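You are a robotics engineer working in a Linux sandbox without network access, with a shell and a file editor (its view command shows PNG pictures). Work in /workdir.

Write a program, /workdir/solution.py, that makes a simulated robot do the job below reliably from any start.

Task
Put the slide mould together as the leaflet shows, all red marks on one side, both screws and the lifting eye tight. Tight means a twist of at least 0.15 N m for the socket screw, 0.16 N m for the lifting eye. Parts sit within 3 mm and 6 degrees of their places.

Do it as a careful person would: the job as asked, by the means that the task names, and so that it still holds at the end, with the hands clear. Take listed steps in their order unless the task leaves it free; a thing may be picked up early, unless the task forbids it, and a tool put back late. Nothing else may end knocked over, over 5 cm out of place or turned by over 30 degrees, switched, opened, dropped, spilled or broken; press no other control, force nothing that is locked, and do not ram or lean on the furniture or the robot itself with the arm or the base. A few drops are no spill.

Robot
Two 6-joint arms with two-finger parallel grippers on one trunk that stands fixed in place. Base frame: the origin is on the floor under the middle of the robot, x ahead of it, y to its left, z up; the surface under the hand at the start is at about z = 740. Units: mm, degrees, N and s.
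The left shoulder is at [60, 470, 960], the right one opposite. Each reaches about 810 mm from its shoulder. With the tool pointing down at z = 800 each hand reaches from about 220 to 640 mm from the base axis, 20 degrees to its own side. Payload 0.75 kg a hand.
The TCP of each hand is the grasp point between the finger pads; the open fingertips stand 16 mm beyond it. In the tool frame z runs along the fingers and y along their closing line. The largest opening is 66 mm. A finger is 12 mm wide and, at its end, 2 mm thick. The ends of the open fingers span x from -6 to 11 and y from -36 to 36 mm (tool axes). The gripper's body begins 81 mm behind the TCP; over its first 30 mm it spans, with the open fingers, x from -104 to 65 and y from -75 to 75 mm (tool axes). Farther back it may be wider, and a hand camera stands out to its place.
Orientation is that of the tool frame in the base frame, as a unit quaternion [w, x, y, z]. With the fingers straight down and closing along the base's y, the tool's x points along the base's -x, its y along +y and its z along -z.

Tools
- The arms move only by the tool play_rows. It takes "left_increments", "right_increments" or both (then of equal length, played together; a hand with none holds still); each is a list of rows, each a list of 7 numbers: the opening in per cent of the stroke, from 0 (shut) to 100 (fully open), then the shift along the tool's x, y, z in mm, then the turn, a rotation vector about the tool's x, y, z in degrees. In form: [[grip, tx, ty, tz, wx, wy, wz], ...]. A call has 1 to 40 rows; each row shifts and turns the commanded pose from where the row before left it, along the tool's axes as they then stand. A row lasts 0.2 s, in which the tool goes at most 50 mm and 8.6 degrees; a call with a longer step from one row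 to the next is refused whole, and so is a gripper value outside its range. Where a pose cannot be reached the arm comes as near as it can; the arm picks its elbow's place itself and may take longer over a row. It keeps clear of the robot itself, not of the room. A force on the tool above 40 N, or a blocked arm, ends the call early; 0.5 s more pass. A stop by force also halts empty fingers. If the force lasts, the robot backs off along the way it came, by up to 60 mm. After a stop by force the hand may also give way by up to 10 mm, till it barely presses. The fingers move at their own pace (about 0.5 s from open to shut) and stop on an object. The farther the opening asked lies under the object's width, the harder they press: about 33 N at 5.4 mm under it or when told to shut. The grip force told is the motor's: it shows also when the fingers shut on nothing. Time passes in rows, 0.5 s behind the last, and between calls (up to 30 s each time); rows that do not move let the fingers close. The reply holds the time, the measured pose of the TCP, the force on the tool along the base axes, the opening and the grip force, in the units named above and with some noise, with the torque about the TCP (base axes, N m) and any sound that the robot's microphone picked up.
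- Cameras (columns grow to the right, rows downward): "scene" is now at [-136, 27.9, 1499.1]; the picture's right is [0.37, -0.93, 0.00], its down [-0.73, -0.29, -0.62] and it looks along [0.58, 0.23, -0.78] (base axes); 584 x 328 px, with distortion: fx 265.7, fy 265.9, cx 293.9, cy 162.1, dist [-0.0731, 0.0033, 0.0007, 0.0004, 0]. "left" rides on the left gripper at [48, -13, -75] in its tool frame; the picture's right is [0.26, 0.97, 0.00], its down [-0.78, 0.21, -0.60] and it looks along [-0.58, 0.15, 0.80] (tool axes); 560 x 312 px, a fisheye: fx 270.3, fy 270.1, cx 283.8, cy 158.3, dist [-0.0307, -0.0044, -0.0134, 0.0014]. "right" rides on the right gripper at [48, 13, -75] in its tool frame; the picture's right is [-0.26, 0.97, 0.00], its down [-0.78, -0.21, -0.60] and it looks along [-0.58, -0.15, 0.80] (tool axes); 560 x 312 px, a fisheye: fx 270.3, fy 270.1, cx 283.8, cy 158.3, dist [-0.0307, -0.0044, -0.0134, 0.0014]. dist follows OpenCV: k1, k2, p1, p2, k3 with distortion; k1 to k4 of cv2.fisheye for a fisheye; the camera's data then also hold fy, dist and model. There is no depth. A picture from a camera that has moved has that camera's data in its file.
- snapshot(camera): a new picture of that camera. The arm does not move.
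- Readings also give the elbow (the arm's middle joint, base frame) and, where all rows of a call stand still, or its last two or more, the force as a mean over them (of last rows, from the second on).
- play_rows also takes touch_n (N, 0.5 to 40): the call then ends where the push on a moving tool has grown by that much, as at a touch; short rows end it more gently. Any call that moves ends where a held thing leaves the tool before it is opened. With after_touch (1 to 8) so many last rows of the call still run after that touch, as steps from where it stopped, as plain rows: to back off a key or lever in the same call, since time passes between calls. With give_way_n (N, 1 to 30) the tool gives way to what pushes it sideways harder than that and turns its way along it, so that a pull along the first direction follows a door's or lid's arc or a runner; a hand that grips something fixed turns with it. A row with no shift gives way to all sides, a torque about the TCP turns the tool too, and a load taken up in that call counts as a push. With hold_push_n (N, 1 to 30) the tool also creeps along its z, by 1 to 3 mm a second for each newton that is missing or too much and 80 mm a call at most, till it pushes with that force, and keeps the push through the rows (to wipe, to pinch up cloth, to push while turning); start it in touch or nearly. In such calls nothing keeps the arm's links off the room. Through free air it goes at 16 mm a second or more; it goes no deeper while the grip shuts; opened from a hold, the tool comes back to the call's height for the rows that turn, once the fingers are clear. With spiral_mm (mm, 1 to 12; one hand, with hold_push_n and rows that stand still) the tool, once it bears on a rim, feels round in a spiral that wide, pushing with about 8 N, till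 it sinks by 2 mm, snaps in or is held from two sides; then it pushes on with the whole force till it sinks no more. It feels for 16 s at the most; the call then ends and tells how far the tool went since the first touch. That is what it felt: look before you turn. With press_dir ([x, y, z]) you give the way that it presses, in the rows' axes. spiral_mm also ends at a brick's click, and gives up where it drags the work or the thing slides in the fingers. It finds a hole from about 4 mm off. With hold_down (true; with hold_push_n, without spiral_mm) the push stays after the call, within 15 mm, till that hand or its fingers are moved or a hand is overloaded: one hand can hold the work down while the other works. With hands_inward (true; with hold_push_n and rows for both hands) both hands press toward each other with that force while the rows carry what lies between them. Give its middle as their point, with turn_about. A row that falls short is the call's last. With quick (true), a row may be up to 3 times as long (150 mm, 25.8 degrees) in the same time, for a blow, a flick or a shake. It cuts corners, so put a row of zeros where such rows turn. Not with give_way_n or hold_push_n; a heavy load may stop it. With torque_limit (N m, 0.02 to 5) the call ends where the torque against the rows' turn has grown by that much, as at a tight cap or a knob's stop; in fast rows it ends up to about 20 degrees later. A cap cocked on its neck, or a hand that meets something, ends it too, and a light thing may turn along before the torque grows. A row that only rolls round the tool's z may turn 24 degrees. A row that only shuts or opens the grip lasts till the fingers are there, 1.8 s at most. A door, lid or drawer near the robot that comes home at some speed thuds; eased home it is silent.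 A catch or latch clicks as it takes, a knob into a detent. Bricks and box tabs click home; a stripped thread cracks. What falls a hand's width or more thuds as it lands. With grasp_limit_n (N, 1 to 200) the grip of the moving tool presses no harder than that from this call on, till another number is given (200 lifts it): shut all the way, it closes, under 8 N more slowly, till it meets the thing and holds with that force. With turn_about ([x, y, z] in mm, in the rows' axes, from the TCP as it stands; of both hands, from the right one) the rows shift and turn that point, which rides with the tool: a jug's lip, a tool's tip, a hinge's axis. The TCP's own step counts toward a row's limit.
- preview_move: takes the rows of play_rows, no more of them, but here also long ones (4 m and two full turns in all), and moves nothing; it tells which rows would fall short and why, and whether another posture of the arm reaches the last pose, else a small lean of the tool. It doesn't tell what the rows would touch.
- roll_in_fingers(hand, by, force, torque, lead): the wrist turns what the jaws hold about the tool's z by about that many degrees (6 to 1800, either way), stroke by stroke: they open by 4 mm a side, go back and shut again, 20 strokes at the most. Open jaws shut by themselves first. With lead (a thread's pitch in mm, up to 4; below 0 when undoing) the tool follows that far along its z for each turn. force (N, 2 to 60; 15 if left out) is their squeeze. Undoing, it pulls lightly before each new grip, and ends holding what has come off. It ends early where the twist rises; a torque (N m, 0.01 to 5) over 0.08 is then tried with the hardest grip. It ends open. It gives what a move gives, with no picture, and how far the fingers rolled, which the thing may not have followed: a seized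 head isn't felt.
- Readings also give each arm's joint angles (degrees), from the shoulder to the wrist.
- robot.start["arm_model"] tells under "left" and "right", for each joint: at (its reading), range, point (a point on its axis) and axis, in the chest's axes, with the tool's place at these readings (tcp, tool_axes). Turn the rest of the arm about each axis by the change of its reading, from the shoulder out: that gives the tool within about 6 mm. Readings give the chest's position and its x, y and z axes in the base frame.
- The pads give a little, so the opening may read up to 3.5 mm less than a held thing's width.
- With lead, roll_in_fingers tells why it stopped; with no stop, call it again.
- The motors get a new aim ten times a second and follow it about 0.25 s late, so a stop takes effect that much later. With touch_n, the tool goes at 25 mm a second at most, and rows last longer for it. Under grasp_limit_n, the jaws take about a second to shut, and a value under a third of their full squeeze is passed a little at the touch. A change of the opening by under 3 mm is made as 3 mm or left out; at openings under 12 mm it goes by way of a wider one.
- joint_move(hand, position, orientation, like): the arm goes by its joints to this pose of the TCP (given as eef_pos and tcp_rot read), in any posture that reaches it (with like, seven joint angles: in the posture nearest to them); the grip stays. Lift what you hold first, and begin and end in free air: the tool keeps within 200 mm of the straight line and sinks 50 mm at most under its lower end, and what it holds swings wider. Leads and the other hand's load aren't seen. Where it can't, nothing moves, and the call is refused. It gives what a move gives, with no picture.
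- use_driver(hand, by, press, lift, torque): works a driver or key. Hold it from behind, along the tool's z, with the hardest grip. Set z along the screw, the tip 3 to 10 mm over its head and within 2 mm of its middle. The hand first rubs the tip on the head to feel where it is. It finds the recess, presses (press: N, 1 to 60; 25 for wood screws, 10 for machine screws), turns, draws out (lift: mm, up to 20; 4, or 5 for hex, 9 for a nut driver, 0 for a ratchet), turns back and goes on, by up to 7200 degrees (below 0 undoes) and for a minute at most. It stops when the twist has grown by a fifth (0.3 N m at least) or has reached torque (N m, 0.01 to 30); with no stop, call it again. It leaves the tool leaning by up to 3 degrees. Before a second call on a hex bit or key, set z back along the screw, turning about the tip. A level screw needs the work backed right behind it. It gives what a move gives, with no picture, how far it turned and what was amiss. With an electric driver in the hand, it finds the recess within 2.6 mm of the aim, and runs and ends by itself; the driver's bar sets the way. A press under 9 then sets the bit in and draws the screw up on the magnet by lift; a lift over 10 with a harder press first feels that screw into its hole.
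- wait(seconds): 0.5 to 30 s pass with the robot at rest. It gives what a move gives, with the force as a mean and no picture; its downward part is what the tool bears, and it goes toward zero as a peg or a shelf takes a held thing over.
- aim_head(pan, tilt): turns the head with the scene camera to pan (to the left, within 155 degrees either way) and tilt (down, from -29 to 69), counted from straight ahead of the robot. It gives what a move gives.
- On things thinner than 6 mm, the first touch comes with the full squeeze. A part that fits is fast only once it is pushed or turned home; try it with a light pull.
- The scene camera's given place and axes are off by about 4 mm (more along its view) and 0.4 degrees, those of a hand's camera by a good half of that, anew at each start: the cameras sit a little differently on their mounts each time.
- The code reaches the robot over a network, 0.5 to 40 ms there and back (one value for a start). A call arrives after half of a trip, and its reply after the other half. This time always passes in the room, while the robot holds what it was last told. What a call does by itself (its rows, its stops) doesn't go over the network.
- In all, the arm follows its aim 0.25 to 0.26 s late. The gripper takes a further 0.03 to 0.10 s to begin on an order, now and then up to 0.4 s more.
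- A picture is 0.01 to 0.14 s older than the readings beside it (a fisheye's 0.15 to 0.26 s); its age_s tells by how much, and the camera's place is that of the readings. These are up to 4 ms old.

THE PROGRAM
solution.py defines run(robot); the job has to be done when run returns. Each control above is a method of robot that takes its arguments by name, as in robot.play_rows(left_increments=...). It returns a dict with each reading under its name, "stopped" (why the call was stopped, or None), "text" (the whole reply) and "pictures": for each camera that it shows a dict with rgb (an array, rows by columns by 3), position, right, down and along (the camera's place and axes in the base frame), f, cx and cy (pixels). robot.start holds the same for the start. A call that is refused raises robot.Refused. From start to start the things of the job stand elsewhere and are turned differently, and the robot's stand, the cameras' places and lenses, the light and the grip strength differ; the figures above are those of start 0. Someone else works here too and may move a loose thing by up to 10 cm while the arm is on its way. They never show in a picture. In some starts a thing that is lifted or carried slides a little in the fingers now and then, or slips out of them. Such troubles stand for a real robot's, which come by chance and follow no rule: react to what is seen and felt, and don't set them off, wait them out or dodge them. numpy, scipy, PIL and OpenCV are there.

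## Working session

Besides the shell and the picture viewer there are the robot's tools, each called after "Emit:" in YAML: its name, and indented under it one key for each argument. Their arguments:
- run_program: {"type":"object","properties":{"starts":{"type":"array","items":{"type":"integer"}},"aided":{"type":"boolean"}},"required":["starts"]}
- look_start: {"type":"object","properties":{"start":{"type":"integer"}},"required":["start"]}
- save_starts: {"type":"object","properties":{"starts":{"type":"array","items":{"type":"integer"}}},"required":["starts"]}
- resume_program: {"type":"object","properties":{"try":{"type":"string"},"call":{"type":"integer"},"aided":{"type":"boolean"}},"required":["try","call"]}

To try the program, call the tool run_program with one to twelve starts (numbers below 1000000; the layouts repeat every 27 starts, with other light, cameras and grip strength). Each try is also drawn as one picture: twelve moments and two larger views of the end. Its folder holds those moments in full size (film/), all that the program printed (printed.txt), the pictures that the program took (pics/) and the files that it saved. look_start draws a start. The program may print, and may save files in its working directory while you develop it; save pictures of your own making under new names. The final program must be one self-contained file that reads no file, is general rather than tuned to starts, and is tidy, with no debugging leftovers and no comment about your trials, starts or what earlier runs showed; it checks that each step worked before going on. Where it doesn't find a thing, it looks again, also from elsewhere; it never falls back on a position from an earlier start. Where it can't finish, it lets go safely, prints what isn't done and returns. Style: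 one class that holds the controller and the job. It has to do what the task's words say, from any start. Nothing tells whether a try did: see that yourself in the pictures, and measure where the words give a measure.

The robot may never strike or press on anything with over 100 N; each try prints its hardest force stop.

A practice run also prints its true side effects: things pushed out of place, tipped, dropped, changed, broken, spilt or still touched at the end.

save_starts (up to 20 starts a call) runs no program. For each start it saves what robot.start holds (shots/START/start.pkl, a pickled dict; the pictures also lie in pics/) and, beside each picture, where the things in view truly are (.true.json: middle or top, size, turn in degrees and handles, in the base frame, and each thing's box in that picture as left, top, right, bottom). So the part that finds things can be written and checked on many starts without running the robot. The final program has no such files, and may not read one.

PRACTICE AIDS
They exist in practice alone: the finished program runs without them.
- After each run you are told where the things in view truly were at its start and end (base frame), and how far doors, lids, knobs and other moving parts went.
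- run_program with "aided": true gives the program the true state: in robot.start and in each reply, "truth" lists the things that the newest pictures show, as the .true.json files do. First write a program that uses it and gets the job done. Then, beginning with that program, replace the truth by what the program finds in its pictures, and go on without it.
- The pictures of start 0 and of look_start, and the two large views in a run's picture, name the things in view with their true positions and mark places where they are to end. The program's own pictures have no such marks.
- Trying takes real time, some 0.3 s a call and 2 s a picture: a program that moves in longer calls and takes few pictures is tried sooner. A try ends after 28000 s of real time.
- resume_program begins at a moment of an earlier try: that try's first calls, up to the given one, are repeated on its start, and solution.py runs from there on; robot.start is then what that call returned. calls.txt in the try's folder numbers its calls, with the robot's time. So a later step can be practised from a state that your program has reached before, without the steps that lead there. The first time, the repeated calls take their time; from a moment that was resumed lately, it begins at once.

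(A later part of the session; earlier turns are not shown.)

```bash
cd /workdir; head -c 29000 src/f_job.py
```

```text
# ---------------------------------------------------------------- the job

TABLE_AREA = (170, 760, -440, 660)
NUDGE = 125.0
TRIES = 14
RISKY = 45.0
OUT_OF_REACH = 'out of reach'
PITCH = 1.25
TWISTS = {'screw': (0.21, 0.16), 'eye': (0.24, 0.2)}
SLIPS = ([(0, 0, 0, 0, 4), (0, 0, 0, 0, 9), (7, 0, 0, 0, 6), (-7, 0, 0, 0, 6), (0, 0, 0, -5, 4), (0, 0, 0, 5, 4),
          (0, 5, 0, 0, 6), (0, -5, 0, 0, 6), (0, 0, 0, -10, 4), (0, 0, 0, 11, 4), (0, 0, 7, 0, 5), (0, 0, -7, 0, 5)]
         + [(pitch, 0, 0, 0, 6) for pitch in (15, -15, 26, -26)])
WASHER_SLIPS = [(0, 0, aside, 0, 2) for aside in (0, 2.5, -2.5, 5, -5, 7.5, -7.5)]
PECKS = [(0, 0, False)] * 2 + [(1.4, 0, False), (-1.4, 0, False), (0, 1.4, False), (0, -1.4, False)] + [(0, 0, True)] * 3
ROCKING = [(ahead, aside, 0) for aside in (0, 1.5, -1.5, 3, -3) for ahead in (3.5, -3.5)]
RUN_UP = np.array([0.45, 0.7, 0.7, 0.9, 0.9, 0.9])
SURVEY = {'left': [('base', 0, 0), ('base', 0, -70), ('base', 0, 70), ('top plate', 0, 0), ('cavity plate', -15, 0),
                   ('top plate', 15, 60)],
          'right': [('rack', 0, 0), ('rack', 0, 70), ('rack', -15, -70), ('core', -10, 0), ('base', 20, 0),
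                    ('base', 20, 60)]}


def new_thing(name, on=None, place=None):
    """It stands at place on another thing, or on the table; pose is None while it is held or lost.

    A lost part was last at the point last, and may have dropped into one of its homes."""
    return Record(name=name, kind=KINDS[name], shape=SHAPES[name], pose=None, on=on, place=place, seat=None, last=None,
                  homes=[], tried=[], turned=0.0, stuck=False, done=False)


def square(point, half):
    return point[0] - half, point[0] + half, point[1] - half, point[1] + half


def coloured(view, kind, pose):
    """Tells whether a picture lacks grey where a yellow or red part would be."""
    grey = sample(view, view.colours['grey'], carry(pose, kind.marks[0][0][2])[None]).mean()
    return kind.colour not in ('yellow', 'red') or grey < 0.6


def middle_of(thing, pose=None):
    return carry(thing.pose if pose is None else pose, thing.kind.middle)


class MouldJob:
    """Works the robot's arms and cameras, and puts the slide mould together with them."""

    def __init__(self, robot):
        self.robot, self.now = robot, robot.start
        self.arms = [new_arm('left', 1), new_arm('right', -1)]
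        self.things = [new_thing(name) for name in ('base', 'top plate', 'cavity plate', 'core', 'rack', 'insert', 'bush', 'eye')]
        self.base, self.rack = self.thing('base'), self.thing('rack')
        self.things += [new_thing(name, self.rack, frame(place)) for name, place in RACKED]
        self.wall = np.zeros((len(MAP_X), len(MAP_Y)))
        self.offside = self.clutter = self.wall > 0
        self.scene, self.calibrated = None, False

    # ------------------------------------------------------------ readings and moves

    def call(self, tool, **options):
        reply = getattr(self.robot, tool)(**options)
        if 'time_s' in reply:
            self.now = reply
        self.record(tool, options, reply)  #D
        return reply

    def reading(self, arm, name):
        return self.now[f'{arm.name}_{name}']

    def told_pose(self, arm):
        return pose_of(self.reading(arm, 'eef_pos'), self.reading(arm, 'tcp_rot'))

    def joints(self, arm):
        """The joint angles as read; the tool's pose tells them more finely than their own readings."""
        joints, spare = solve(arm.told, self.told_pose(arm))
        return joints if spare > 0.5 else np.delete(self.reading(arm, 'joint angles'), 2)

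    def tool(self, arm):
        """Where the tool truly is."""
        return pose_at(arm, self.joints(arm) + arm.zeros)

    def sync(self, arm):
        """Sets the command, which is no longer known after a stop, to a pose at which the arm stays where it is."""
        joints = self.joints(arm)
        aim = joints - (lag_terms(arm, joints, np.zeros(6)) * arm.lag).sum(1)
        pose = pose_at(arm.told, aim)
        position, orientation = pose[:3, 3].round(1), np.roll(Rotation.from_matrix(pose[:3, :3]).as_quat(), 1).round(3)
        try:
            self.call('joint_move', hand=arm.name, position=position.tolist(), orientation=orientation.tolist(),
                      like=np.insert(aim, 2, 0).tolist())
            arm.aim, arm.command = aim, pose_of(position, orientation)
        except self.robot.Refused:
            self.log('  sync refused')  #D
            arm.aim, arm.command = joints, self.told_pose(arm)

    def play(self, arm, aims=(), still=0, **options):
        """Takes the command through joint angles, then holds it for some rows. Gives why it was stopped, or None.

        The robot rounds rows to tenths, so each row makes up for the rounding of the one before."""
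        if arm.aim is None:
            self.sync(arm)
        steps = []
        for joints in aims:
            start, end = arm.command, pose_at(arm.told, joints)
            step = step_between(start, end)
            count = int(max(np.linalg.norm(step[:3]) / 48, np.linalg.norm(step[3:]) / 8.3)) + 1
            for index in range(count):
                steps.append(step_between(arm.command, between(start, end, (index + 1) / count)).round(1).tolist())
                arm.command = moved(arm.command, np.array(steps[-1]))
        rows = [[100 * arm.opening / STROKE, *step] for step in steps + [[0] * 6] * still]
        aim, arm.aim = [arm.aim, *aims][-1], None
        for first in range(0, len(rows), 40):
            reply = self.call('play_rows', **{f'{arm.name}_increments': rows[first:first + 40]}, **options)
            stop = reply['stopped'] or (OUT_OF_REACH if OUT_OF_REACH in reply['text'] else None)
            if stop or 'hold_push_n' in options:
                for other in self.arms:
                    other.aim = None
                self.sync(arm)
                if arm.part and 'left the tool' in str(stop):
                    self.miss(arm)
                return stop
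        arm.aim = aim
        return None

    def glide(self, arm, path, free=True, **options):
        """Takes the arm through true joint angles, ahead of its lag. In free air it learns that lag, and must get there."""
        if arm.aim is None:
            self.sync(arm)
        here, goal = self.joints(arm), pose_at(arm, path[-1])
        if arm.load and arm.load.mass > 0.5:
            eased = spare_shoulder(arm, here + arm.zeros, path)
            gaps = [clearance(arm, self.room(), np.array([pose_at(arm, joints) for joints in way]), bulk(arm)) for way in (path, eased)]
            if free and (gaps[1] < np.minimum(0, gaps[0] - 6)).any():
                raise RuntimeError(f'the {arm.part.name} is too heavy to be carried there')
            path = eased
        lag, run, aims = here - arm.aim, np.zeros(6), []
        for joints in path - arm.zeros:
            change = joints - here
            run = np.where(change * run >= 0, run + change, change)
            expected = (lag_terms(arm, joints, np.sign(change)) * arm.lag).sum(1)
            lag = lag + (expected - lag) * (1 - np.exp(-np.abs(change) / 0.2))
            aims.append(joints - lag)
            here = joints
        arm.parked = False
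        stop = self.play(arm, aims, **options)
        self.note_lag(arm, here, run, free and not stop)  #D
        if free and stop and (stop != OUT_OF_REACH or np.linalg.norm((self.tool(arm) - goal)[:3, 3]) > 12):
            raise RuntimeError(f'the {arm.name} arm did not get there: {stop}')
        if free and not stop:
            learn_lag(arm, here, run, self.joints(arm) - arm.aim)
        return stop

    def sink(self, arm, level, lag=None):
        """Goes on straight down to a level, with the lag that the joints have had on the way down, or have now."""
        start, lag = self.tool(arm), self.joints(arm) - arm.aim if lag is None else lag
        self.play(arm, joint_path(arm, straight(arm, start, raised(start, level - start[2, 3]), 3)) - arm.zeros - lag)

    def line(self, arm, pose, step=15, **options):
        return self.glide(arm, joint_path(arm, straight(arm, self.tool(arm), pose, step)), **options)

    def rise(self, arm, height):
        """Goes straight up, slowly at first."""
        start = self.tool(arm)
        self.line(arm, raised(start, 10), 4, free=False)
        self.line(arm, raised(start, height), 8)

    def travel(self, arm, pose):
        """Takes the tool to a pose, over all that stands in its way, with the other arm parked."""
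        for other in self.arms:
            if other is not arm:
                self.park(other)
        self.glide(arm, way_to(arm, self.room(), self.tool(arm), pose))

    def park(self, arm):
        if not arm.parked:
            self.glide(arm, way_to(arm, self.room(), self.tool(arm), arm.park))
            arm.parked = True

    def grip(self, arm, opening, squeeze=FULL_SQUEEZE):
        """Moves the fingers, and gives the opening that they come to."""
        arm.opening = opening
        for _ in range(3):
            if not self.play(arm, still=3, grasp_limit_n=squeeze):
                break
        return self.reading(arm, 'opening')

    def seek(self, arm, force):
        """Feels for a hole in a spiral, pressing straight down."""
        down = -self.told_pose(arm)[2, :3]
        self.play(arm, still=10, hold_push_n=force, spiral_mm=4, press_dir=down.tolist())

    # ------------------------------------------------------------ what stands where

    def thing(self, name):
        return next(thing for thing in self.things if thing.name == name)

    def riders(self, thing):
        return [other for other in self.things if other.on is thing]

    def standing(self, but=None):
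        """The things whose places are known, leaving out one and what it carries."""
        return [thing for thing in self.things
                if thing.pose is not None and (but is None or (thing is not but and thing.on is not but))]

    def room(self, but=None):
        return new_room(self.standing(but), self.wall, self.clutter)

    def settle(self, thing, pose):
        """Notes where a thing is, and with it all that it carries. None: its place isn't known."""
        if pose is not None and thing.kind.large and thing.on is None:
            pose = flat(*pose[:2, 3], TABLE, yaw_of(pose))
        thing.pose = pose
        for rider in self.riders(thing):
            rider.pose = None if pose is None else pose @ rider.place

    def lodge(self, part, home):
        """Notes that a part stands at a place on another thing."""
        part.on, part.place, part.seat = home.on, home.place, home.seat
        self.settle(part, home.on.pose @ home.place)

    def uproot(self, thing):
        """Notes that a thing is no longer where it was."""
        thing.last = thing.pose[:3, 3]
        thing.homes = [Record(on=thing.on, place=thing.place, seat=thing.seat)] if thing.on else []
        thing.on = thing.seat = None
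        self.settle(thing, None)

    def miss(self, arm):
        """Notes that the held part has gone."""
        part, arm.part, arm.load = arm.part, None, None
        part.last = carry(self.tool(arm), arm.hold[:3, 3])
        raise RuntimeError(f'the {part.name} slipped out of the fingers')

    # ------------------------------------------------------------ looking

    def look(self, arm):
        """A picture from a hand's camera. The first ones tell, by the fingers, how the camera is mounted."""
        self.call('wait', seconds=0.5)
        view = new_view(self.call('snapshot', camera=arm.name)['pictures'][arm.name])
        arm.opening_read = self.reading(arm, 'opening')
        if len(arm.mounts) < 6 and not arm.part:
            told = view.pose = inverse(self.told_pose(arm)) @ view.pose
            fingers = new_body(finger_shape(arm.opening_read), np.eye(4))
            found = fit(view, [fingers], told, (2, 2, 3.5, 0.25, 0.25, 0.25), 6)
            arm.mounts.append((found.score, step_between(found.pose, told)))
            best = max(score for score, _ in arm.mounts)
            arm.mount = moved(told, np.median([step for score, step in arm.mounts if score > best - 0.08], 0))
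            self.log('mount', arm.name, found.score, arm.mounts[-1][1])  #D
        arm.view = view
        self.note_view(arm, view)  #D
        return aimed(arm, self.tool(arm), arm.opening_read)

    def look_at(self, arms, tools_of, bodies):
        """Looks at some bodies from the first safe pose, among those offered for each arm, that shows them well."""
        room, offers = self.room(), []
        for arm in arms:
            points = bulk(arm)
            for rank, tool in enumerate(tools_of(arm)):
                tool = within_reach(arm, tool)
                cost = posture_costs(arm, tool)
                if np.isfinite(cost) and clearance(arm, room, tool[None], points)[0] > (8 if self.calibrated else 40):
                    view = aimed(arm, tool, max(arm.opening, arm.opening_read if arm.part else 0))
                    others = self.near(bodies[0].pose[:3, 3]) + [body for body in bodies if not hasattr(body, 'kind')]
                    shown = sum(len(visible(view, body, others)) for body in bodies)
                    offers.append((shown, rank + 0.3 * cost + arm.parked, arm, tool))
        if not offers:
            raise RuntimeError('there is no place from which to look')
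        most = max(offer[0] for offer in offers)
        _, _, arm, tool = min((offer for offer in offers if offer[0] >= 0.7 * most), key=lambda offer: offer[1])
        self.travel(arm, tool)
        return self.look(arm)

    def look_over(self, arms, body, point, distance, rolls=(0, 80, -80)):
        """Looks at a body from well above it."""
        return self.look_at(arms, lambda arm: viewpoints(arm, point, distance, (0, -20, 20, 40, 55), rolls), [body])

    def near(self, point, but=None):
        return [thing for thing in self.standing(but)
                if np.linalg.norm(thing.pose[:2, 3] - point[:2]) < (300 if thing.kind.large else 150)]

    def measure(self, view, thing, pose, doubt, spread=None):
        """Fits a thing, with all that it carries, to a picture, starting from a pose."""
        kind, lying = thing.kind, spread is None and not thing.kind.large
        if lying:
            grazing = ramp(angle_between(view.pose[:3, 3] - pose[:3, 3], Z), 50, 70)
            spread = (5, 5, 2 * grazing, 0, 0, 0 if kind.round and abs(pose[2, 2]) > 0.9 else 10)
        elif spread is None and not view.fisheye:
            spread = (5, 5, 0 if self.calibrated else 5, 0, 0, 4)
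        elif spread is None:
            spread = (5, 5, 1.5, 0.3, 0.3, 3) if self.calibrated else (12, 12, 12, 4, 4, 4)
        tinted = thing.name == 'eye' and pose[2, 2] < 0.7
        bodies = [new_body(SHAPES['grey of the eye'] if tinted else kind.shape, pose)]
        bodies += [new_body(rider.shape, pose @ rider.place) for rider in self.riders(thing)]
        origin = frame(middle_of(thing, pose))
        found = fit(view, bodies, origin, spread, doubt, self.near(origin[:3, 3], thing), tinted)
        found.pose = found.pose @ inverse(origin) @ pose
        if lying:
            found.pose[2, 3] = pose[2, 3]
        return found

    def marks(self, thing, rest):
        """The colours by which a thing shows: on the rack, those of its parts; on the base, those of its highest plate."""
        riders = self.riders(thing)
        plates = [rider for rider in riders if rider.name.endswith('plate')]
        if plates:
            plate = max(plates, key=lambda rider: rider.place[2, 3])
            return [(colour, weight, points if colour == 'any' else carry(plate.place, points))
                    for colour, weight, points in plate.kind.marks[0]]
        marks = list(thing.kind.marks[rest])
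        for rider in riders if thing is self.rack else []:
            for colour, weight, points in rider.kind.marks[0]:
                points = carry(rider.place, points)
                share = {'pin': 0.05, 'washer': 0.1, 'screw': 0.2}.get(rider.name, 0.25)
                marks.append((colour, weight * share, points[points[:, 2] > 22][:10]))
        return [mark for mark in marks if len(mark[2])]

    def grounds(self, thing, area):
        """The level places within an area on which a thing may lie: the table and, for a small part, the large things."""
        grounds = [new_ground(area, self.standing(thing), blind=lambda places: self.wall[cells_of(places)] > 25,
                              allowed=lambda places: thing.kind.large | (places[..., 0] < 270) | ~self.offside[cells_of(places)])]
        large = [other for other in self.standing(thing) if other.kind.deck and not thing.kind.large]
        tops = heights_of(large, self.wall)
        for other in large:
            floor, points = other.pose[2, 3] + other.kind.deck, carry(other.pose, other.kind.points)
            low, high = np.maximum(points.min(0)[:2], area[::2]), np.minimum(points.max(0)[:2], area[1::2])
            if (low < high).all():
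                others = [body for body in self.standing(thing)
                          if body is not other and carry(body.pose, body.kind.crown)[2] > floor + 1]
                grounds.append(new_ground((low[0], high[0], low[1], high[1]), others, floor, other.on or other,
                                          lambda places: np.abs(tops[cells_of(places)] - places[..., 2]) < 1))
        return grounds

    def guesses(self, view, thing, area, count=3):
        """Where, within an area, a picture may show a thing; the likeliest first."""
        kind, found = thing.kind, []
        for index, rest in enumerate(kind.rests):
            long = np.ptp(carry(rest, kind.points)[:, :2], axis=0).max() > 50
            turns = [0] if kind.round and abs(rest[2, 2]) > 0.9 else range(0, 360, 5 if long else 15)
            pitch = 3 if kind.large else 1.25 if view.fisheye else 2
            for ground in self.grounds(thing, area):
                for colour, pose in spot(view, self.marks(thing, index), ground, turns, pitch, 2 if ground.on else count):
                    found.append(self.measure(view, thing, pose @ rest, 2.5 * pitch))
                    found[-1].colour, found[-1].on = colour, ground.on
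        found.sort(key=lambda guess: -guess.score * (2 if view.fisheye else 1) - guess.colour)
        self.note_guesses(view, thing, found)  #D
        return found

    def adopt(self, thing, guess):
        """Notes that a thing lies where a guess has it."""
        thing.on, thing.place = guess.on, guess.on and inverse(guess.on.pose) @ guess.pose
        self.settle(thing, guess.pose)

    def track(self, view, thing, widely=True):
        """Tells whether a picture shows a thing at its known place or, widely, as far off as someone may have moved it."""
        found = self.measure(view, thing, thing.pose, 5)
        found.on = None
        self.note_fit('track', view, thing, found)  #D
        if found.score < thing.kind.sure + 0.15 and widely:
            for guess in self.guesses(view, thing, square(thing.pose[:3, 3], NUDGE)):
                likely = not thing.kind.large or angle_between(guess.pose[:3, 0], thing.pose[:3, 0]) < 60
                if likely and guess.score > found.score + 0.05 and guess.colour > thing.kind.plain / 2:
                    found = guess
        if found.score > thing.kind.sure:
            self.adopt(thing, found)
        return found.score > thing.kind.sure

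    def keep_up_with(self, view, arm, thing):
        """Tracks a thing in a close picture, and else in one from farther off. Tells whether the close one did."""
        if self.track(view, thing):
            return True
        if not self.track(self.look_over([arm], thing, middle_of(thing), 300), thing):
            self.uproot(thing)
            raise RuntimeError(f'the {thing.name} is not where it was')
        return False

    def sight(self, view, part):
        """Tells whether a picture shows a part on the thing that carries it, and notes just where."""
        found = self.measure(view, part, part.pose, 3, (2, 2, 0, 0, 0, 0 if part.kind.round else 6))
        self.note_fit('sight', view, part, found)  #D
        if found.score > 0.35:
            part.pose, part.place = found.pose, inverse(part.on.pose) @ found.pose
        return found.score > 0.35

    def inspect(self, part, felt=False):
        """Looks how a part lies at its noted place on the base or the rack; tells whether it is there.

        A washer may not show on the bright plate. felt says that it was between the fingers till they opened there."""
        kind, carrier, seat = part.kind, part.on, part.seat
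        nominal = seat.place @ flat(0, 0, 0, yaw_of(part.place) * seat.spins) if seat else part.place
        spread = (0.7, 0.7, 4, 0, 0, 0) if kind.round else (2, 2, 4, 2, 2, 2) if kind.large else (0.7, 0.7, 4, 1, 1, 15)
        starts = [frame(height * Z) for height in (np.arange(-seat.thread, seat.entry + 5, 4.5) if seat else [0, 4])]
        starts += [frame((4 * way, 0, 3.3), turn(-2.2 * way * Y)) for way in (-1, 1) if kind.large]
        point = carry(part.pose, kind.crown)

        def offers(arm, again):
            tool = self.tool(arm)
            close = [moved(tool, (*back, 0, 0, 0)) for back in ((0, 0, 0), (0, 0, -30), (40, 0, -40), (90, 0, -60))]
            far = viewpoints(arm, point, 240 if kind.large else 180, (0, -20, 20, 40), (80, -80) if again else (0, 80, -80))
            return far if again or np.linalg.norm(tool[:3, 3] - point) > 130 else close + far

        for again in (False, True):
            view = self.look_at(self.arms, lambda arm: offers(arm, again), [part])
            part.on = None
            under = self.measure(view, carrier, carrier.pose, 3)
            part.on = carrier
            self.note_fit('under', view, carrier, under)  #D
            pose = (under.pose if under.score > 0.45 else carrier.pose) @ nominal
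            if seat and part.name == 'washer':
                over, hidden = washer_over(view, pose)
                fits = [self.measure(view, part, over, 0.8, (0.3, 0.3, 0, 0, 0, 0))]
                felt = felt or hidden > 0.25
                self.log('  washer', step_between(pose, over)[:2], hidden)  #D
            else:
                fits = [self.measure(view, part, pose @ start, 2.5, spread) for start in starts]
            found = max(fits, key=lambda found: found.score - 0.003 * abs((found.pose - pose @ inverse(nominal) @ part.place)[2, 3]))
            self.note_fit('seated', view, part, found)  #D
            self.log('  lies', step_between(pose, found.pose), coloured(view, kind, found.pose))  #D
            if felt or found.score > kind.sure - 0.05 and coloured(view, kind, found.pose) and (found.pose - pose)[2, 3] > -9:
                part.place = nominal @ inverse(pose) @ found.pose
                self.settle(carrier, pose @ inverse(nominal))
                return True
        return False

    def weigh_up(self, view, arm):
        """Tells whether a picture shows how the part lies in the fingers: as gripped, unless it has clearly slid since."""
        part, pivot, tool = arm.part, frame(arm.grasp.middle), view.pose @ inverse(arm.mount)
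        others = [new_body(thing.shape, inverse(tool) @ thing.pose) for thing in self.near(tool[:3, 3])]
        bare = Record(**{**vars(view), 'pose': arm.mount, 'screens': view.screens[:1]})
        best = None
        for pitch, roll, aside, up, doubt in WASHER_SLIPS if part.name == 'washer' else SLIPS:
            start = pivot @ frame(axes=turn((roll, pitch, 0))) @ inverse(pivot) @ arm.gripped @ frame((aside, 0, up))
            origin = start if part.name == 'washer' else pivot
            found = fit(bare, [new_body(part.shape, start)], origin, part.kind.slack, doubt, others)
            margin = 0.04 + 0.06 * (part.name == 'eye') + 0.08 * (up > 0 and not arm.bumped)
            if best is None or found.score > best.score + margin and sum(found.seen) > min(25, 0.75 * sum(best.seen)):
                best = Record(score=found.score, pose=found.pose @ inverse(origin) @ start, seen=found.seen, slid=bool(best))
            if best.score > (0.88 if part.name == 'washer' or arm.bumped else 0.7):
                break
        self.note_hold(bare, arm, best)  #D
        seen = best.score > (0.62 if part.name == 'washer' else part.kind.sure) and sum(best.seen) >= 8
        if seen:
            arm.hold = best.pose
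            if best.slid or part.kind.large:
                arm.gripped = best.pose
        view.screens[1:] = [new_body(part.shape, inverse(arm.mount) @ arm.hold)]
        return seen

    # ------------------------------------------------------------ getting to know the place

    def survey(self):
        """Finds the large things, and what else is in the way, in a picture from the head."""
        for arm in self.arms:
            self.park(arm)
        view = self.scene = new_view(self.call('snapshot', camera='scene')['pictures']['scene'])
        large = [thing for thing in self.things[:5] if thing.on is None]
        if self.calibrated:
            steady = [body for thing in large if thing.pose is not None for body in [thing] + self.riders(thing)]
            found = fit(view, steady, view.pose, (6, 6, 8, 0.5, 0.5, 0.5), 12)
            view.pose = view.pose @ inverse(found.pose) @ view.pose
            self.log('scene camera', found.scores)  #D
        for thing in large:
            if thing.pose is not None and self.measure(view, thing, thing.pose, 3).score > 0.55:
                continue
            best = self.guesses(view, thing, TABLE_AREA)[0]
            if best.score > 0.45:
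                self.settle(thing, best.pose)
        self.chart()

    def chart(self):
        """Notes what the head's last picture shows besides the table and the known things."""
        self.offside, self.clutter = table_map(self.scene, self.standing())
        self.wall = back_wall(self.offside)

    def first_sight(self, view, thing):
        """Finds a large thing in a picture from a hand whose place is as yet some degrees and centimetres off."""
        best = None
        for _, pose in spot(view, self.marks(thing, 0), new_ground(square(thing.pose[:3, 3], 45)),
                            yaw_of(thing.pose) + np.arange(-9, 10, 3), 3, 2):
            ray = view.pose[:3, 3] - pose[:3, 3]
            for height in (0, -14, 14):
                found = self.measure(view, thing, shifted(pose, ray / ray[2] * height), 10)
                again = self.measure(view, thing, found.pose, 10) if found.score < 0.75 else found
                best = max([found, again] + [best] * bool(best), key=lambda guess: guess.score)
                if best.score > 0.75:
                    return best
        return best

    def calibrate_arms(self):
        """Looks at the large things from several sides with each hand, to learn where the arms truly point."""
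        sightings = []
        for arm in self.arms:
            self.look(arm)
            own = []
            for name, tilt, roll in SURVEY[arm.name] + [(name, tilt - 10, roll + 35) for name, tilt, roll in SURVEY[arm.name]]:
                thing = self.thing(name)
                if thing.pose is None or len(own) == 6:
                    continue
                tilts = tilt + np.array([0, 10, -10, 20, -20, 30, 40])
                try:
                    view = self.look_at([arm], lambda arm: viewpoints(arm, thing.pose[:3, 3], 260, tilts, [roll], 885), [thing])
                except RuntimeError:
                    continue
                found = self.first_sight(view, thing)
                self.note_fit('first', view, thing, found)  #D
                if found.score > 0.62:
                    own.append(new_sighting(arm, self.joints(arm), view, thing, found))
            if len(own) < 3:
                raise RuntimeError(f'the {arm.name} hand sees too little to find its bearings')
            sightings += own
        guesses = {thing.name: thing.pose for thing in self.standing()}
        while True:
            places, misfits = calibrate(self.arms, sightings, guesses)
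            self.log('misfits', misfits)  #D
            if misfits.max() < 2.5 or len(sightings) <= 8:
                break
            sightings.pop(misfits.argmax())
        for name, pose in places.items():
            self.settle(self.thing(name), pose)
        self.calibrated = True
        self.note_calibration()  #D

    def confirm(self, part, pose):
        """Looks closely, from two sides, at a place on the table where a part may lie; tells whether it does."""
        kind, found = part.kind, []
        for rolls in ((0, 80, -80), (-70, 70, 130, -130, 20)):
            point = middle_of(part, pose)
            try:
                view = self.look_over(self.arms, new_body(part.shape, pose), point, 250 if kind.large else 190, rolls)
            except RuntimeError:
                break
            likely = [guess for guess in self.guesses(view, p
```

```bash
cd /workdir; tail -c +28800 src/f_job.py | head -c 22000
```

```text
ver(self.arms, new_body(part.shape, pose), point, 250 if kind.large else 190, rolls)
            except RuntimeError:
                break
            likely = [guess for guess in self.guesses(view, part, square(point, 20 if found else 35), 4)
                      if guess.score > kind.sure + (-0.08 if found else 0.03) and guess.colour > kind.plain]
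            if not likely or found and np.linalg.norm(middle_of(part, likely[0].pose) - point) > 12:
                return False
            found.append((likely[0].score - angle_between(view.pose[:3, 3] - point, Z) / 150, likely[0]))
            pose = likely[0].pose
        if found:
            self.adopt(part, max(found, key=lambda pair: pair[0])[1])
        return bool(found)

    def locate(self, part):
        """Looks for a part where it last was, from the head, and else all over the table. Tells whether it is found."""
        tried = []

        def follow(view, area, most):
            for guess in self.guesses(view, part, area, 10):
                point = middle_of(part, guess.pose)
                near = min(np.linalg.norm((point - arm.root[:3, 3])[:2]) for arm in self.arms) < 770
                fresh = all(np.linalg.norm(point - other) > 25 for other in tried)
                likely = guess.score > max(0.55 - guess.colour, 0.28 * (view.fisheye or bool(guess.on)))
                if most and near and fresh and likely and guess.colour > part.kind.plain / 2:
                    tried.append(point)
                    most -= 1
                    if self.confirm(part, guess.pose):
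                        return True
            return False

        def search(point, distance):
            try:
                view = self.look_over(self.arms, new_body(SHAPES['insert'], frame(point)), point, distance)
            except RuntimeError:
                return False
            return follow(view, square(point, distance / 2), 2)

        return (part.last is not None and search(np.r_[part.last[:2], TABLE], 300) or follow(self.scene, TABLE_AREA, 5)
                or any(search(point, 340) for point in SWEEP))

    def find(self, thing):
        """Finds a lost thing: in a place into which it may have dropped, or else on the table."""
        for home in sorted(thing.homes, key=lambda home: np.linalg.norm(carry(home.on.pose, home.place[:3, 3]) - thing.last)):
            if np.linalg.norm((carry(home.on.pose, home.place[:3, 3]) - thing.last)[:2]) < 120:
                self.lodge(thing, home)
                if self.inspect(thing):
                    return
                thing.on = thing.seat = thing.pose = None
        self.survey()
        if thing.pose is None and not self.locate(thing):
            raise RuntimeError(f'the {thing.name} is nowhere to be seen')
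        self.chart()

    # ------------------------------------------------------------ taking and putting

    def plan(self, part, seat):
        """The next hop of a part on its way to its seat. Where the way is risky, more places on the table are tried."""
        kind, room = part.kind, self.room(part)
        goal = self.base.pose @ seat.place
        on_rib = part.name == 'washer' and part.on is self.rack and part.place[2, 3] > self.rack.kind.deck + 4
        routes = []
        for spacing in (30, 10):
            stations = [new_station(spins_of(part.pose, spacing // 2) if kind.round else [part.pose], part.seat)]
            stations += stations_for(kind, part.pose, self.arms, room, spacing)
            if part.name == 'eye':
                stations += [new_station([pose], EYE_STAND) for pose in spins_of(self.base.pose @ EYE_STAND.place)]
            stations.append(new_station(spins_of(goal, spacing // 2) if seat.spins else [goal], seat))
            routes += [route for route in best_routes(kind, self.arms, room, stations) if (route.grasp.short > 0) == on_rib]
            if any(route.cost < RISKY for route in routes):
                break
        if not routes:
            raise RuntimeError(f'there is no way to take the {part.name} to its place')
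        route = min(routes, key=lambda route: route.cost + 12 * part.tried.count((route.arm.name, route.number)))
        self.note_route(part, route)  #D
        return route

    def come_down(self, arm, part, grasp, tool):
        """Lowers the open fingers round a part, and does it again if they come to rest too far off."""
        for again in range(3):
            if again:
                self.line(arm, raised(self.tool(arm), 14), 5, free=False)
            self.line(arm, raised(tool, -3.5 * grasp.resting), 6, free=not grasp.resting)
            if grasp.resting and (self.tool(arm) - tool)[2, 3] < -1.5:
                self.sink(arm, tool[2, 3] - 7)
            error = (self.tool(arm) - tool)[:3, 3]
            self.log('  at grasp', error)  #D
            level = part.kind.large or (error[2] < 5.5 if grasp.resting else -1.8 < error[2] < 2.2)
            if level and abs(error @ unit(tool[:3, 0] * (1, 1, 0))) < 2.5:
                break
        if error[2] > (5.5 if grasp.resting else 3.5):
            raise RuntimeError(f'the fingers did not get down to the {part.name}')
        if grasp.resting:
            self.sync(arm)
            self.sink(arm, self.tool(arm)[2, 3] - part.kind.rest_push)

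    def take(self, part, route):
        """Picks a part up. Gives False if it has been moved, so that the plan no longer holds."""
        arm, grasp = route.arm, route.grasp
        spin, planned = inverse(part.pose) @ route.start, route.start @ grasp.pose
        top = carry(route.start, part.kind.points)[:, 2].max()
        clear = max(25, top - carry(planned, TIPS)[:, 2].min() + 9)
        arm.opening = grasp.opening
        backs = [(90, 0, -95), (60, 0, -130), (0, 0, -100)] if part.kind.large else [(0, 0, -HOVER), (30, 0, -HOVER - 20)]
        offers = [moved(planned, (*back, 0, 0, 0)) for back in backs] + [raised(planned, HOVER + 25), raised(planned, 150)]
        offers += viewpoints(arm, middle_of(part), 220 if part.kind.large else 150, (0, 20, -20, 40), (0, 80, -80))
        offers = [offer for offer in offers if angle_between(carry(offer, arm.mount[:3, 3]) - middle_of(part), Z) < 58]
        part.tried.append((arm.name, route.number))
        before, view = part.pose, self.look_at([arm], lambda arm: offers, [part])
        close = self.keep_up_with(view, arm, part.on or part)
        if part.on and not (close and self.sight(view, part)) and not self.inspect(part):
            self.uproot(part)
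            raise RuntimeError(f'the {part.name} is not where it was')
        if part.kind.round and abs(before[2, 2]) > 0.9:
            spin = frame(axes=part.pose[:3, :3].T @ route.start[:3, :3])
        tool = part.pose @ spin @ grasp.pose
        if np.linalg.norm(tool[:3, 3] - planned[:3, 3]) > 12 or np.linalg.norm(step_between(planned, tool)[3:]) > 12:
            part.tried.clear()
            return False
        if np.linalg.norm((self.tool(arm) - tool)[:2, 3]) > 12 or np.linalg.norm(step_between(self.tool(arm), tool)[3:]) > 12:
            self.travel(arm, raised(tool, max(clear, min(70, 0.8 * (self.tool(arm) - tool)[2, 3]))))
        self.line(arm, raised(tool, clear), 10)
        view = self.look(arm)
        seen = self.track(view, part.on or part, widely=False) and (not part.on or self.sight(view, part))
        if not seen and close and len(part.tried) < 2:
            return False
        self.seize(part, route, part.pose @ spin)
        part.tried.clear()
        return True

    def seize(self, part, route, pose):
        """Shuts the fingers on the part under them, lifts it, and sees how it hangs."""
        arm, grasp = route.arm, route.grasp
        self.come_down(arm, part, grasp, pose @ grasp.pose)
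        width = self.grip(arm, 0, part.kind.squeeze)
        self.log('  shut', width, 'of', grasp.width)  #D
        if not (-2.5 if part.name == 'insert' else -4) < width - grasp.width < 2.5:
            self.grip(arm, grasp.opening)
            raise RuntimeError(f'the fingers did not close on the {part.name} as they should')
        meant = raised(pose @ grasp.pose, (self.tool(arm) - pose @ grasp.pose)[2, 3] * grasp.resting)
        offset = carry(inverse(self.tool(arm)) @ meant, grasp.middle) - grasp.middle
        arm.hold = arm.gripped = frame(offset * (1, 0, 1)) @ inverse(grasp.held)
        arm.part, arm.route, arm.grasp, arm.bumped = part, route, grasp, False
        height, on_table = lift_from(part.seat), part.on is None
        self.uproot(part)
        part.stuck, part.turned = False, 0.0
        arm.load = load_of(part.kind, arm.hold)
        if part.kind.mass > 0.5 and on_table:
            self.draw_in(arm)
        foot = self.tool(arm)
        self.rise(arm, height)
        self.check_grip(arm)
        if not self.weigh_up(self.look(arm), arm) and part.kind.large:
            arm.load = None
            self.line(arm, foot, 4, free=False)
            self.grip(arm, grasp.opening)
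            self.miss(arm)

    def draw_in(self, arm):
        """Slides a gripped part over the table to where the shoulder can lift it."""
        tool = self.tool(arm)
        shift = best_slide(arm, self.room(), tool)
        self.log('  strain', strain(arm, tool, arm.load), 'slide', shift)  #D
        if shift.any():
            load, arm.load = arm.load, None
            try:
                self.line(arm, shifted(tool, shift), 6, free=False)
            finally:
                arm.load = load if arm.part else None
            self.log('  slid', (self.tool(arm) - tool)[:3, 3], strain(arm, self.tool(arm), load))  #D

    def check_grip(self, arm):
        if self.reading(arm, 'opening') < 0.4 * arm.grasp.width:
            self.miss(arm)

    def let_go(self, arm, pose, seat=None):
        """Opens the fingers on a part that has come to rest at a pose, and rises clear of it."""
        part, grasp = arm.part, arm.grasp
        top = carry(pose, part.kind.points)[:, 2].max() - carry(self.tool(arm), TIPS)[:, 2].min()
        arm.part = arm.load = None
        if seat:
            self.lodge(part, Record(on=self.base, place=inverse(self.base.pose) @ pose, seat=seat))
        else:
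            self.settle(part, pose)
        self.grip(arm, grasp.width + 4 if seat and seat.tight else grasp.opening)
        self.rise(arm, max(45, top + 15))

    def set_down(self, arm, pose):
        """Puts the held part on the table."""
        tool = raised(pose @ inverse(arm.hold), arm.grasp.short)
        self.travel(arm, raised(tool, 30))
        self.check_grip(arm)
        self.line(arm, raised(tool, 12), 8)
        arm.load = None
        tall = carry(tool, TIPS)[:, 2].min() > TABLE + 12 and not arm.part.kind.large
        for depth in (-3, -7, -11, -15) if tall else [0.5 if arm.grasp.short else -1.5]:
            self.line(arm, raised(tool, depth), 4, free=False)
            if (self.tool(arm) - tool)[2, 3] > depth + 2:
                break
        shift = (self.tool(arm) @ arm.hold - pose)[:3, 3]
        self.log('  set down', shift)  #D
        self.let_go(arm, shifted(pose, shift * (1, 1, 0)))

    def lay_down(self, arm):
        """Lowers the held part till it rests on whatever is under it, and lets go."""
        tool, arm.load = self.tool(arm), None
        height = headroom(self.room().near, tool @ arm.hold, arm.part.kind.points)
        self.line(arm, raised(tool, -height - 3), 5, free=False, touch_n=8)
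        self.let_go(arm, self.tool(arm) @ arm.hold)

    def line_up(self, arm, seat, place):
        """Brings the held part just over its seat, by sight. Gives the pose that it is to come to."""
        part = arm.part
        above = raised(self.base.pose @ place @ inverse(arm.hold), seat.entry + 18)
        ahead, aside = unit(above[:3, 0] * (1, 1, 0)), unit(above[:3, 1] * (1, 1, 0))
        steps = [100 * ahead, 110 * aside, -110 * aside, 70 * ahead + 70 * aside, 70 * ahead - 70 * aside]
        offers = [shifted(above, step + 12 * Z) for step in steps]
        if not part.name.endswith('plate'):
            offers = [above, raised(above, 15), raised(above, 35), shifted(above, 40 * ahead + 30 * Z)]
        if strain(arm, above, arm.load) > LIFTABLE - 0.5:
            lowest = max(solve(arm, raised(above, 12))[0][1], self.joints(arm)[1] + arm.zeros[1]) + 0.3
            offers = [raised(offer, height) for height in (0, 25, 50, 75) for offer in offers + [shifted(above, -110 * ahead)]]
            offers = [offer for offer in offers if solve(arm, within_reach(arm, offer))[0][1] < lowest]
        before = self.base.pose
        view = self.look_at([arm], lambda arm: offers, [self.base] + self.riders(self.base))
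        self.check_grip(arm)
        self.weigh_up(view, arm)
        close = self.keep_up_with(view, arm, self.base)
        goal = self.base.pose @ place
        if not close or np.linalg.norm((self.base.pose - before)[:2, 3]) > 15:
            if not np.isfinite(grasp_costs(arm, self.room(), goal[None], arm.grasp, seat, True)[0]):
                raise RuntimeError('the base has been moved')
            self.travel(arm, raised(goal @ inverse(arm.hold), seat.entry + 30))
            self.track(self.look(arm), self.base, widely=False)
            goal = self.base.pose @ place
        if np.linalg.norm((self.tool(arm) @ arm.hold - goal)[:2, 3]) > 12:
            self.line(arm, raised(goal @ inverse(arm.hold), seat.entry + 30), 12)
            self.line(arm, raised(goal @ inverse(arm.hold), seat.entry + 14), 8)
            self.weigh_up(self.look(arm), arm)
        return goal

    def close_in(self, arm, tool, within):
        """Comes down to a pose in free air, and again with a corrected aim till it is within so many mm sideways.

        Every joint takes a run-up, so that its friction acts the same way each time."""
        end, top = joint_path(arm, [tool, raised(tool, 9)])
        way = np.linspace(-1, 0, 5)[:, None] * np.where(end < top, -1, 1) * np.maximum(np.abs(end - top), RUN_UP)
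        self.glide(arm, np.vstack([joint_path(arm, straight(arm, self.tool(arm), pose_at(arm, end + way[0]), 8)), end + way[1:]]))
        self.log('  closing in', (self.tool(arm) - tool)[:3, 3])  #D
        for _ in range(3 if strain(arm, tool, arm.load) < LIFTABLE - 0.3 else 0):
            if np.linalg.norm((self.tool(arm) - tool)[:2, 3]) < within:
                break
            aim = arm.aim + (end - arm.zeros - self.joints(arm)).clip(-1, 1)
            self.glide(arm, end + way[2::-2], free=False)
            self.play(arm, aim + way)
            self.log('  closing in', (self.tool(arm) - tool)[:3, 3])  #D

    def bear_down(self, arm, tool):
        """Goes down to a pose at which a heavy part rests, so that the arm no longer carries it."""
        load, arm.load = arm.load, None
        try:
            self.line(arm, raised(tool, -2.5), 3, free=False)
        finally:
            arm.load = load if arm.part else None

    def rock_in(self, arm, goal, tool):
        """Lowers the core, and shifts it about till both of its tabs drop into their notches. Tells whether they did."""
        self.bear_down(arm, tool)
        for shift in ROCKING:
            gap = (self.tool(arm) - tool)[2, 3]
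            self.log('  lowered to', 0, (self.tool(arm) - tool)[:3, 3], self.reading(arm, 'ft_force'))  #D
            if gap < 2.2:
                break
            aside = shifted(tool, goal[:3, :3] @ shift)
            self.sync(arm)
            self.line(arm, raised(aside, gap + 1), 2.5, free=False)
            self.bear_down(arm, aside)
        return (self.tool(arm) - tool)[2, 3] < 2.2

    def lower(self, arm, seat, goal, searching):
        """Lowers the held part into its seat; tells whether it got there. searching: it feels for the way at the rim."""
        part, tool, last = arm.part, goal @ inverse(arm.hold), max(seat.short, arm.grasp.short)
        if solve(arm, tool)[1] < 1:
            raise RuntimeError(f'the {part.name} cannot be put in as it now hangs')
        if not seat.entry:
            self.close_in(arm, raised(tool, last + 1.3), 0.6)
            self.sink(arm, tool[2, 3] + arm.grasp.short - 1.5)
            return True
        self.close_in(arm, raised(tool, seat.entry + 3), 1.2 if part.kind.large else 0.7)
        self.log('  over seat', step_between(goal, self.tool(arm) @ arm.hold))  #D
        arm.bumped, lag = True, self.joints(arm) - arm.aim
        if part.name == 'core':
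            return self.rock_in(arm, goal, tool)
        for depth in [*np.arange(seat.entry - 7, last + 2, -10), last]:
            at_rim = (self.tool(arm) - tool)[2, 3] > seat.entry - 2
            if not depth and part.kind.large:
                self.bear_down(arm, tool)
            elif lag is None:
                self.line(arm, raised(tool, depth or -2.5), 3, free=False)
            else:
                self.sink(arm, tool[2, 3] + min(depth or -2, seat.entry - 6), lag)
            self.log('  lowered to', depth, (self.tool(arm) - tool)[:3, 3], self.reading(arm, 'ft_force'))  #D
            limit = min(depth + min(3.5, 0.4 * seat.entry), seat.entry - 2.2)
            if (self.tool(arm) - tool)[2, 3] > limit and (searching or not at_rim):
                self.seek(arm, 8)
                lag = None
            gap = (self.tool(arm) - tool)[:3, 3]
            self.log('  then', gap)  #D
            if gap[2] > limit or np.hypot(*gap[:2]) > 6:
                return part.name.endswith('plate') and gap[2] < seat.entry - 9
            if gap[2] < last + 1:
                break
            tool = shifted(tool, gap * (1, 1, 0))
        return part.name != 'eye' or self.stands(arm, goal)

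    def stands(self, arm, goal):
        """Looks whether the held part is upright in its hole, and has not just given way in the fingers."""
        self.weigh_up(self.look(arm), arm)
        pose = self.tool(arm) @ arm.hold
        gap = (pose - goal)[:3, 3]
        self.log('  stands', gap, angle_between(pose[:3, 2], Z))  #D
        return angle_between(pose[:3, 2], Z) < 7 and np.hypot(*gap[:2]) < 5 and gap[2] < 3

    def put_in(self, arm, seat, pose):
        """Puts the held part into a seat on the base. The eye gets its first turn there, so that it stands."""
        part, place = arm.part, inverse(self.base.pose) @ pose
        part.homes.append(Record(on=self.base, place=place, seat=seat))
        for ahead, aside, searching in PECKS[-3:] if part.kind.large else PECKS:
            if seat.spins and solve(arm, self.base.pose @ place @ inverse(arm.hold))[1] < 6:
                places = spins_of(place)
                tools = self.base.pose @ places @ inverse(arm.hold)
                place = places[tool_costs(arm, self.room(), tools, arm.grasp.snug, lift_from(seat), seat.tight).argmin()]
            goal = self.line_up(arm, seat, place)
            peck = turn(Z * heading(self.tool(arm)[:3, 1])) @ (aside, ahead, 0)
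            if self.lower(arm, seat, shifted(goal, peck), searching):
                break
            self.rise(arm, max(15, seat.entry + 18 - (self.tool(arm) @ arm.hold - goal)[2, 3]))
        else:
            raise RuntimeError(f'the {part.name} does not go in')
        if seat.thread and part.name == 'eye':
            start = self.tool(arm)
            foot = (goal[:3, 3] + carry(start, arm.hold[:3, 3])) / 2
            self.glide(arm, first_stroke(arm, self.room(), raised(start, -2), foot), free=False)
            part.turned = -turn_of(self.tool(arm) @ inverse(start))[2] % 360
            self.log('  first stroke', part.turned, (self.tool(arm) @ arm.hold - goal)[:3, 3])  #D
            goal = goal @ flat(0, 0, 0, -part.turned)
        self.let_go(arm, goal, seat)

    # ------------------------------------------------------------ tightening, pressing and checking

    def tighten(self, part):
        """Turns a screw or the eye, which stands in its thread, stroke by stroke till it is tight."""
        seat, room, eye = part.seat, self.room(part), part.name == 'eye'
        foot = carry(self.base.pose, seat.place[:3, 3])
        plans = [plan for plan in (strokes_at(arm, room, foot, eye) for arm in self.arms) if plan]
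        if not plans:
            raise RuntimeError(f'there is no room to turn the {part.name}')
        strokes = min(plans, key=lambda plan: plan.cost)
        arm, facing_now, shift, sag = strokes.arm, heading(part.pose[:3, 1]), np.zeros(3), 0.0
        self.log('STROKES', arm.name, strokes.cost, strokes.lean, len(strokes.poses))  #D

        def next_stroke():
            poses = [shifted(pose, shift + Z * max(0, strokes.fall - part.turned / 360 * PITCH)) for pose in strokes.poses]
            askew = [abs((heading(pose[:3, 1]) - facing_now + 90) % 180 - 90) * eye for pose in poses[:-4]]
            return poses[next((index for index, angle in enumerate(askew) if angle < 5.5), int(np.argmin(askew))):]

        def drawn_from(pose):
            """How far the shut fingers are from a pose, along their closing line and in height."""
            error, across = (self.tool(arm) - pose)[:3, 3], unit(pose[:3, 1] * (1, 1, 0))
            return (error @ across * across + error * Z).clip(-3, 3)

        arm.opening = strokes.opening + 6
        self.travel(arm, raised(next_stroke()[0], 40))
        if not self.track(self.look(arm), self.base, widely=False):
            self.keep_up_with(self.look(arm), arm, self.base)
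            raise RuntimeError('the base has been moved')
        shift = (carry(self.base.pose, seat.place[:3, 3]) - foot) * (1, 1, 0)
        self.line(arm, next_stroke()[0], 6, free=False)
        full, stops = 360 * seat.thread / PITCH, []
        for _ in range(int(2 * full / (10 * len(strokes.poses))) + 8):
            poses = next_stroke()
            aims = [raised(pose, -sag) for pose in poses]
            self.grip(arm, strokes.opening)
            self.glide(arm, way_back(arm, self.tool(arm), aims), free=False)
            width = self.grip(arm, 0)
            if not -4 < width - strokes.width < 4:
                raise RuntimeError(f'the fingers lost 
```

```bash
cd /workdir; tail -c +50700 src/f_job.py
```

```text
       if not -4 < width - strokes.width < 4:
                raise RuntimeError(f'the fingers lost the {part.name} while turning it')
            start, errors = self.joints(arm), [drawn_from(poses[0])]
            twist = np.interp(part.turned - full, (300, 750), TWISTS[part.name])
            stop = self.glide(arm, joint_path(arm, aims[1:]), free=False, torque_limit=float(twist))
            angle = sweep_of(arm, start, self.joints(arm))
            part.turned += angle
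            facing_now = heading(self.tool(arm)[:3, 1])
            error = np.mean(errors + [drawn_from(poses[-1])] * (not stop), 0)
            shift, sag = shift + 0.7 * error * (1, 1, 0), np.clip(sag + 0.6 * error[2], -3, 4)
            self.note_stroke(arm, part, part.turned, angle, width, stop, poses, twist, error, shift, sag)  #D
            stops.append(bool(stop) and 'left the tool' not in stop and angle < (35 if eye else 60))
            if stops[-1] and sum(stops[-3:]) > 1 and (part.turned > 0.8 * full or sum(stops[-4:]) == 4):
                break
        else:
            raise RuntimeError(f'the {part.name} does not get tight')
        self.grip(arm, strokes.opening)
        self.rise(arm, 45)
        part.place = seat.place @ flat(0, 0, -seat.thread, facing_now - 90 - yaw_of(self.base.pose))
        self.settle(self.base, self.base.pose)

    def press(self, part):
        """Pushes a part down with the tips of the shut fingers. Gives how far over its seat it is felt to be then."""
        home = self.base.pose @ part.seat.place
        tools = np.array([pose @ new_grasp((0, 0, 0), 0, lean, 0, 0, depth=0).pose
                          for lean in (0, -15, 15, -30, 30) for pose in spins_of(frame(carry(home, part.kind.crown)))])
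        room, offers = self.room(part), []
        for arm in self.arms:
            turns = np.array([np.linalg.norm(step_between(self.tool(arm), tool)[3:]) for tool in tools])
            costs = tool_costs(arm, room, raised_all(tools, 2), finger_points(0), 30)
            costs += turns / 60 + 8 * (1 + tools[:, 2, 2]) + 2 * arm.parked
            offers.append((costs.min(), arm, tools[costs.argmin()]))
        cost, arm, tool = min(offers, key=lambda offer: offer[0])
        height = (part.pose - home)[2, 3]
        if np.isfinite(cost):
            arm.opening = 0
            self.travel(arm, raised(tool, max(0, height) + 25))
            self.line(arm, raised(tool, max(0, height) + 10), 5)
            self.line(arm, raised(tool, -12), 3, free=False)
            self.log('  pressed', (self.tool(arm) - tool)[:3, 3], self.reading(arm, 'ft_force'))  #D
            height = (self.tool(arm) - tool)[2, 3]
            self.line(arm, raised(tool, height + 10), 4, free=False)
            self.line(arm, raised(tool, height + 45), 10)
            arm.opening = 40
        return height

    def finish(self, part):
        """Sees to it that a part in its seat is home there and tight; else it is stuck, and has to be put in anew."""
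        def height():
            if not self.inspect(part, felt=part.name == 'washer'):
                self.uproot(part)
                raise RuntimeError(f'the {part.name} is not in its place')
            ends = part.kind.points if part.kind.large else [(0, 0, 0)]
            return (carry(part.place, ends) - carry(seat.place, ends))[:, 2].max() - 0.7 * part.kind.large

        seat, allowed = part.seat, 2.5
        gap = height()
        if part.name == 'washer':
            gap, allowed = np.linalg.norm((part.place - seat.place)[:2, 3]), 1.6
        elif seat.thread and gap < 4:
            self.tighten(part)
            gap = height() + seat.thread
            allowed = 4.5 if part.turned / 360 * PITCH > seat.thread - 1.2 else 2
        elif gap > 2 or part.name.endswith('plug'):
            gap = self.press(part)
            gap = min(gap, height())
        part.done, part.stuck = gap < allowed, gap > allowed and part.turned < 360
        if part.done:
            part.place = seat.place @ flat(0, 0, -seat.thread, yaw_of(part.place) * seat.spins)
            self.settle(self.base, self.base.pose)
        self.note_done(part, gap)  #D

    # ------------------------------------------------------------ the whole job

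    def hop(self, part, seat):
        """Takes a part one hop toward its seat; tells whether it is seen to be home there."""
        route = next((arm.route for arm in self.arms if arm.part is part), None)
        if not route:
            for thing in [self.base] + [home.on for home in part.homes] + [part.on, part]:
                if thing and thing.pose is None:
                    self.find(thing)
            if part.seat is not seat or part.stuck:
                if part.kind.mass > 0.5:
                    self.survey()
                route = self.plan(part, seat)
                if not self.take(part, route):
                    return False
        if route and route.seat:
            self.put_in(route.arm, route.seat, route.end)
        elif route:
            self.set_down(route.arm, route.end)
        if part.seat is seat:
            self.finish(part)
        return part.done

    def put_aside(self, arm):
        """Puts the held part on the table, where there is room and strength for that."""
        kind, room = arm.part.kind, self.room()
        if headroom(room.near, self.tool(arm) @ arm.hold, kind.points) < 15:
            self.rise(arm, 20)
        tool, out = self.tool(arm), distance_from(arm.root[:3, 3])
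        least = out(tool[None, :3, 3])[0] - 30 if strain(arm, tool, arm.load) > LIFTABLE + 0.3 else 0
        stations = table_stations(kind, room, kind.rests, [distance_from(tool[:3, 3])])
        if carry(arm.route.start, kind.points)[:, 2].min() < TABLE + 2 and kind.large:
            stations.append(new_station([arm.route.start], cost=4))
        offers = [(cost + station.cost, pose) for station in stations if out(station.poses[:1, :3, 3])[0] > least
                  for cost, pose in zip(grasp_costs(arm, room, station.poses, arm.grasp, None, True), station.poses)]
        cost, pose = min(offers, key=lambda offer: offer[0], default=(np.inf, None))
        if np.isfinite(cost):
            self.set_down(arm, pose)

    def recover(self):
        """After a mishap, empties the hands if that can be done well, and lifts them clear."""
        for arm in self.arms:
            if arm.part:
                arm.load = load_of(arm.part.kind, arm.hold)
                self.check_grip(arm)
                self.put_aside(arm)
            elif not arm.parked and clearance(arm, self.room(), self.tool(arm)[None], bulk(arm))[0] < 45:
                self.grip(arm, max(arm.opening, min(STROKE, self.reading(arm, 'opening') + 6)))
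                self.rise(arm, 50)

    def persist(self, step, *details):
        """Repeats a step, with a recovery after each mishap, till it tells that it is done."""
        trouble = None
        for _ in range(TRIES):
            try:
                if trouble:
                    self.recover()
                trouble = None
                if step(*details):
                    return
            except (RuntimeError, self.robot.Refused) as error:
                trouble = error
                self.log('TROUBLE', trouble)  #D
        raise RuntimeError(trouble or 'a part could not be put in its place')

    def assemble(self, name, seat):
        """Brings the nearest part of that name into its seat, by as many hops and tries as it takes."""
        def remoteness(part):
            return min(np.linalg.norm((part.pose - arm.root)[:2, 3]) for arm in self.arms) if part.pose is not None else 999

        self.persist(self.hop, min((thing for thing in self.things if thing.name == name and not thing.done), key=remoteness), seat)

    def fetch_early(self, part):
        """Moves a part to a free place if the mould, once it has grown, would bar the way to it. Tells whether all is well."""
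        if part.pose is None and part.last is None:
            return True
        if part.pose is None:
            self.find(part)
        kind, left = part.kind, self.arms[0].root[:3, 3]
        top = new_body(SHAPES['top plate'], self.base.pose @ dict(STEPS)['top plate'].place)
        rooms = self.room(part), new_room(self.standing(part) + [top], self.wall, self.clutter)
        places = table_stations(kind, rooms[1], kind.rests[:1], [distance_from(left, least=430)])
        places = [pose for place in places if place.cost < 2 for pose in place.poses]
        if not places:
            return True
        stations = [new_station(spins_of(part.pose) if kind.round else [part.pose]), new_station(places)]
        now, later = (min(best_routes(kind, self.arms, room, stations), key=lambda route: route.cost, default=None)
                      for room in rooms)
        if not now or later and later.cost < now.cost + 12:
            return True
        self.note_route(part, now)  #D
        if self.take(part, now):
            self.set_down(now.arm, now.end)
        return False

    def get_ready(self):
        self.call('aim_head', pan=5, tilt=55)
        self.survey()
        self.calibrate_arms()
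        self.survey()
        for name in ('insert', 'bush', 'eye'):
            self.locate(self.thing(name))
        self.chart()
        self.note_world()  #D
        for name in ('bush', 'eye'):
            self.persist(self.fetch_early, self.thing(name))

    def leave_off(self):
        """Lets go of whatever is held, and takes both hands clear."""
        for attempt in range(4):
            try:
                for arm in self.arms:
                    if arm.part and attempt:
                        self.lay_down(arm)
                self.recover()
                if not any(arm.part for arm in self.arms):
                    for arm in self.arms:
                        self.park(arm)
                    return
            except (RuntimeError, self.robot.Refused) as trouble:
                print(f'While taking the hands clear: {trouble}.')

    def run(self):
        steps = list(STEPS)
        try:
            self.get_ready()
            while steps:
                self.assemble(*steps[0])
                steps.pop(0)
            print('The mould is put together.')
        except (RuntimeError, self.robot.Refused) as trouble:
            print(f'Stopped: {trouble}. Not done: {", ".join(name for name, _ in steps)}.')
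        self.leave_off()


def run(robot):
    MouldJob(robot).run()
```

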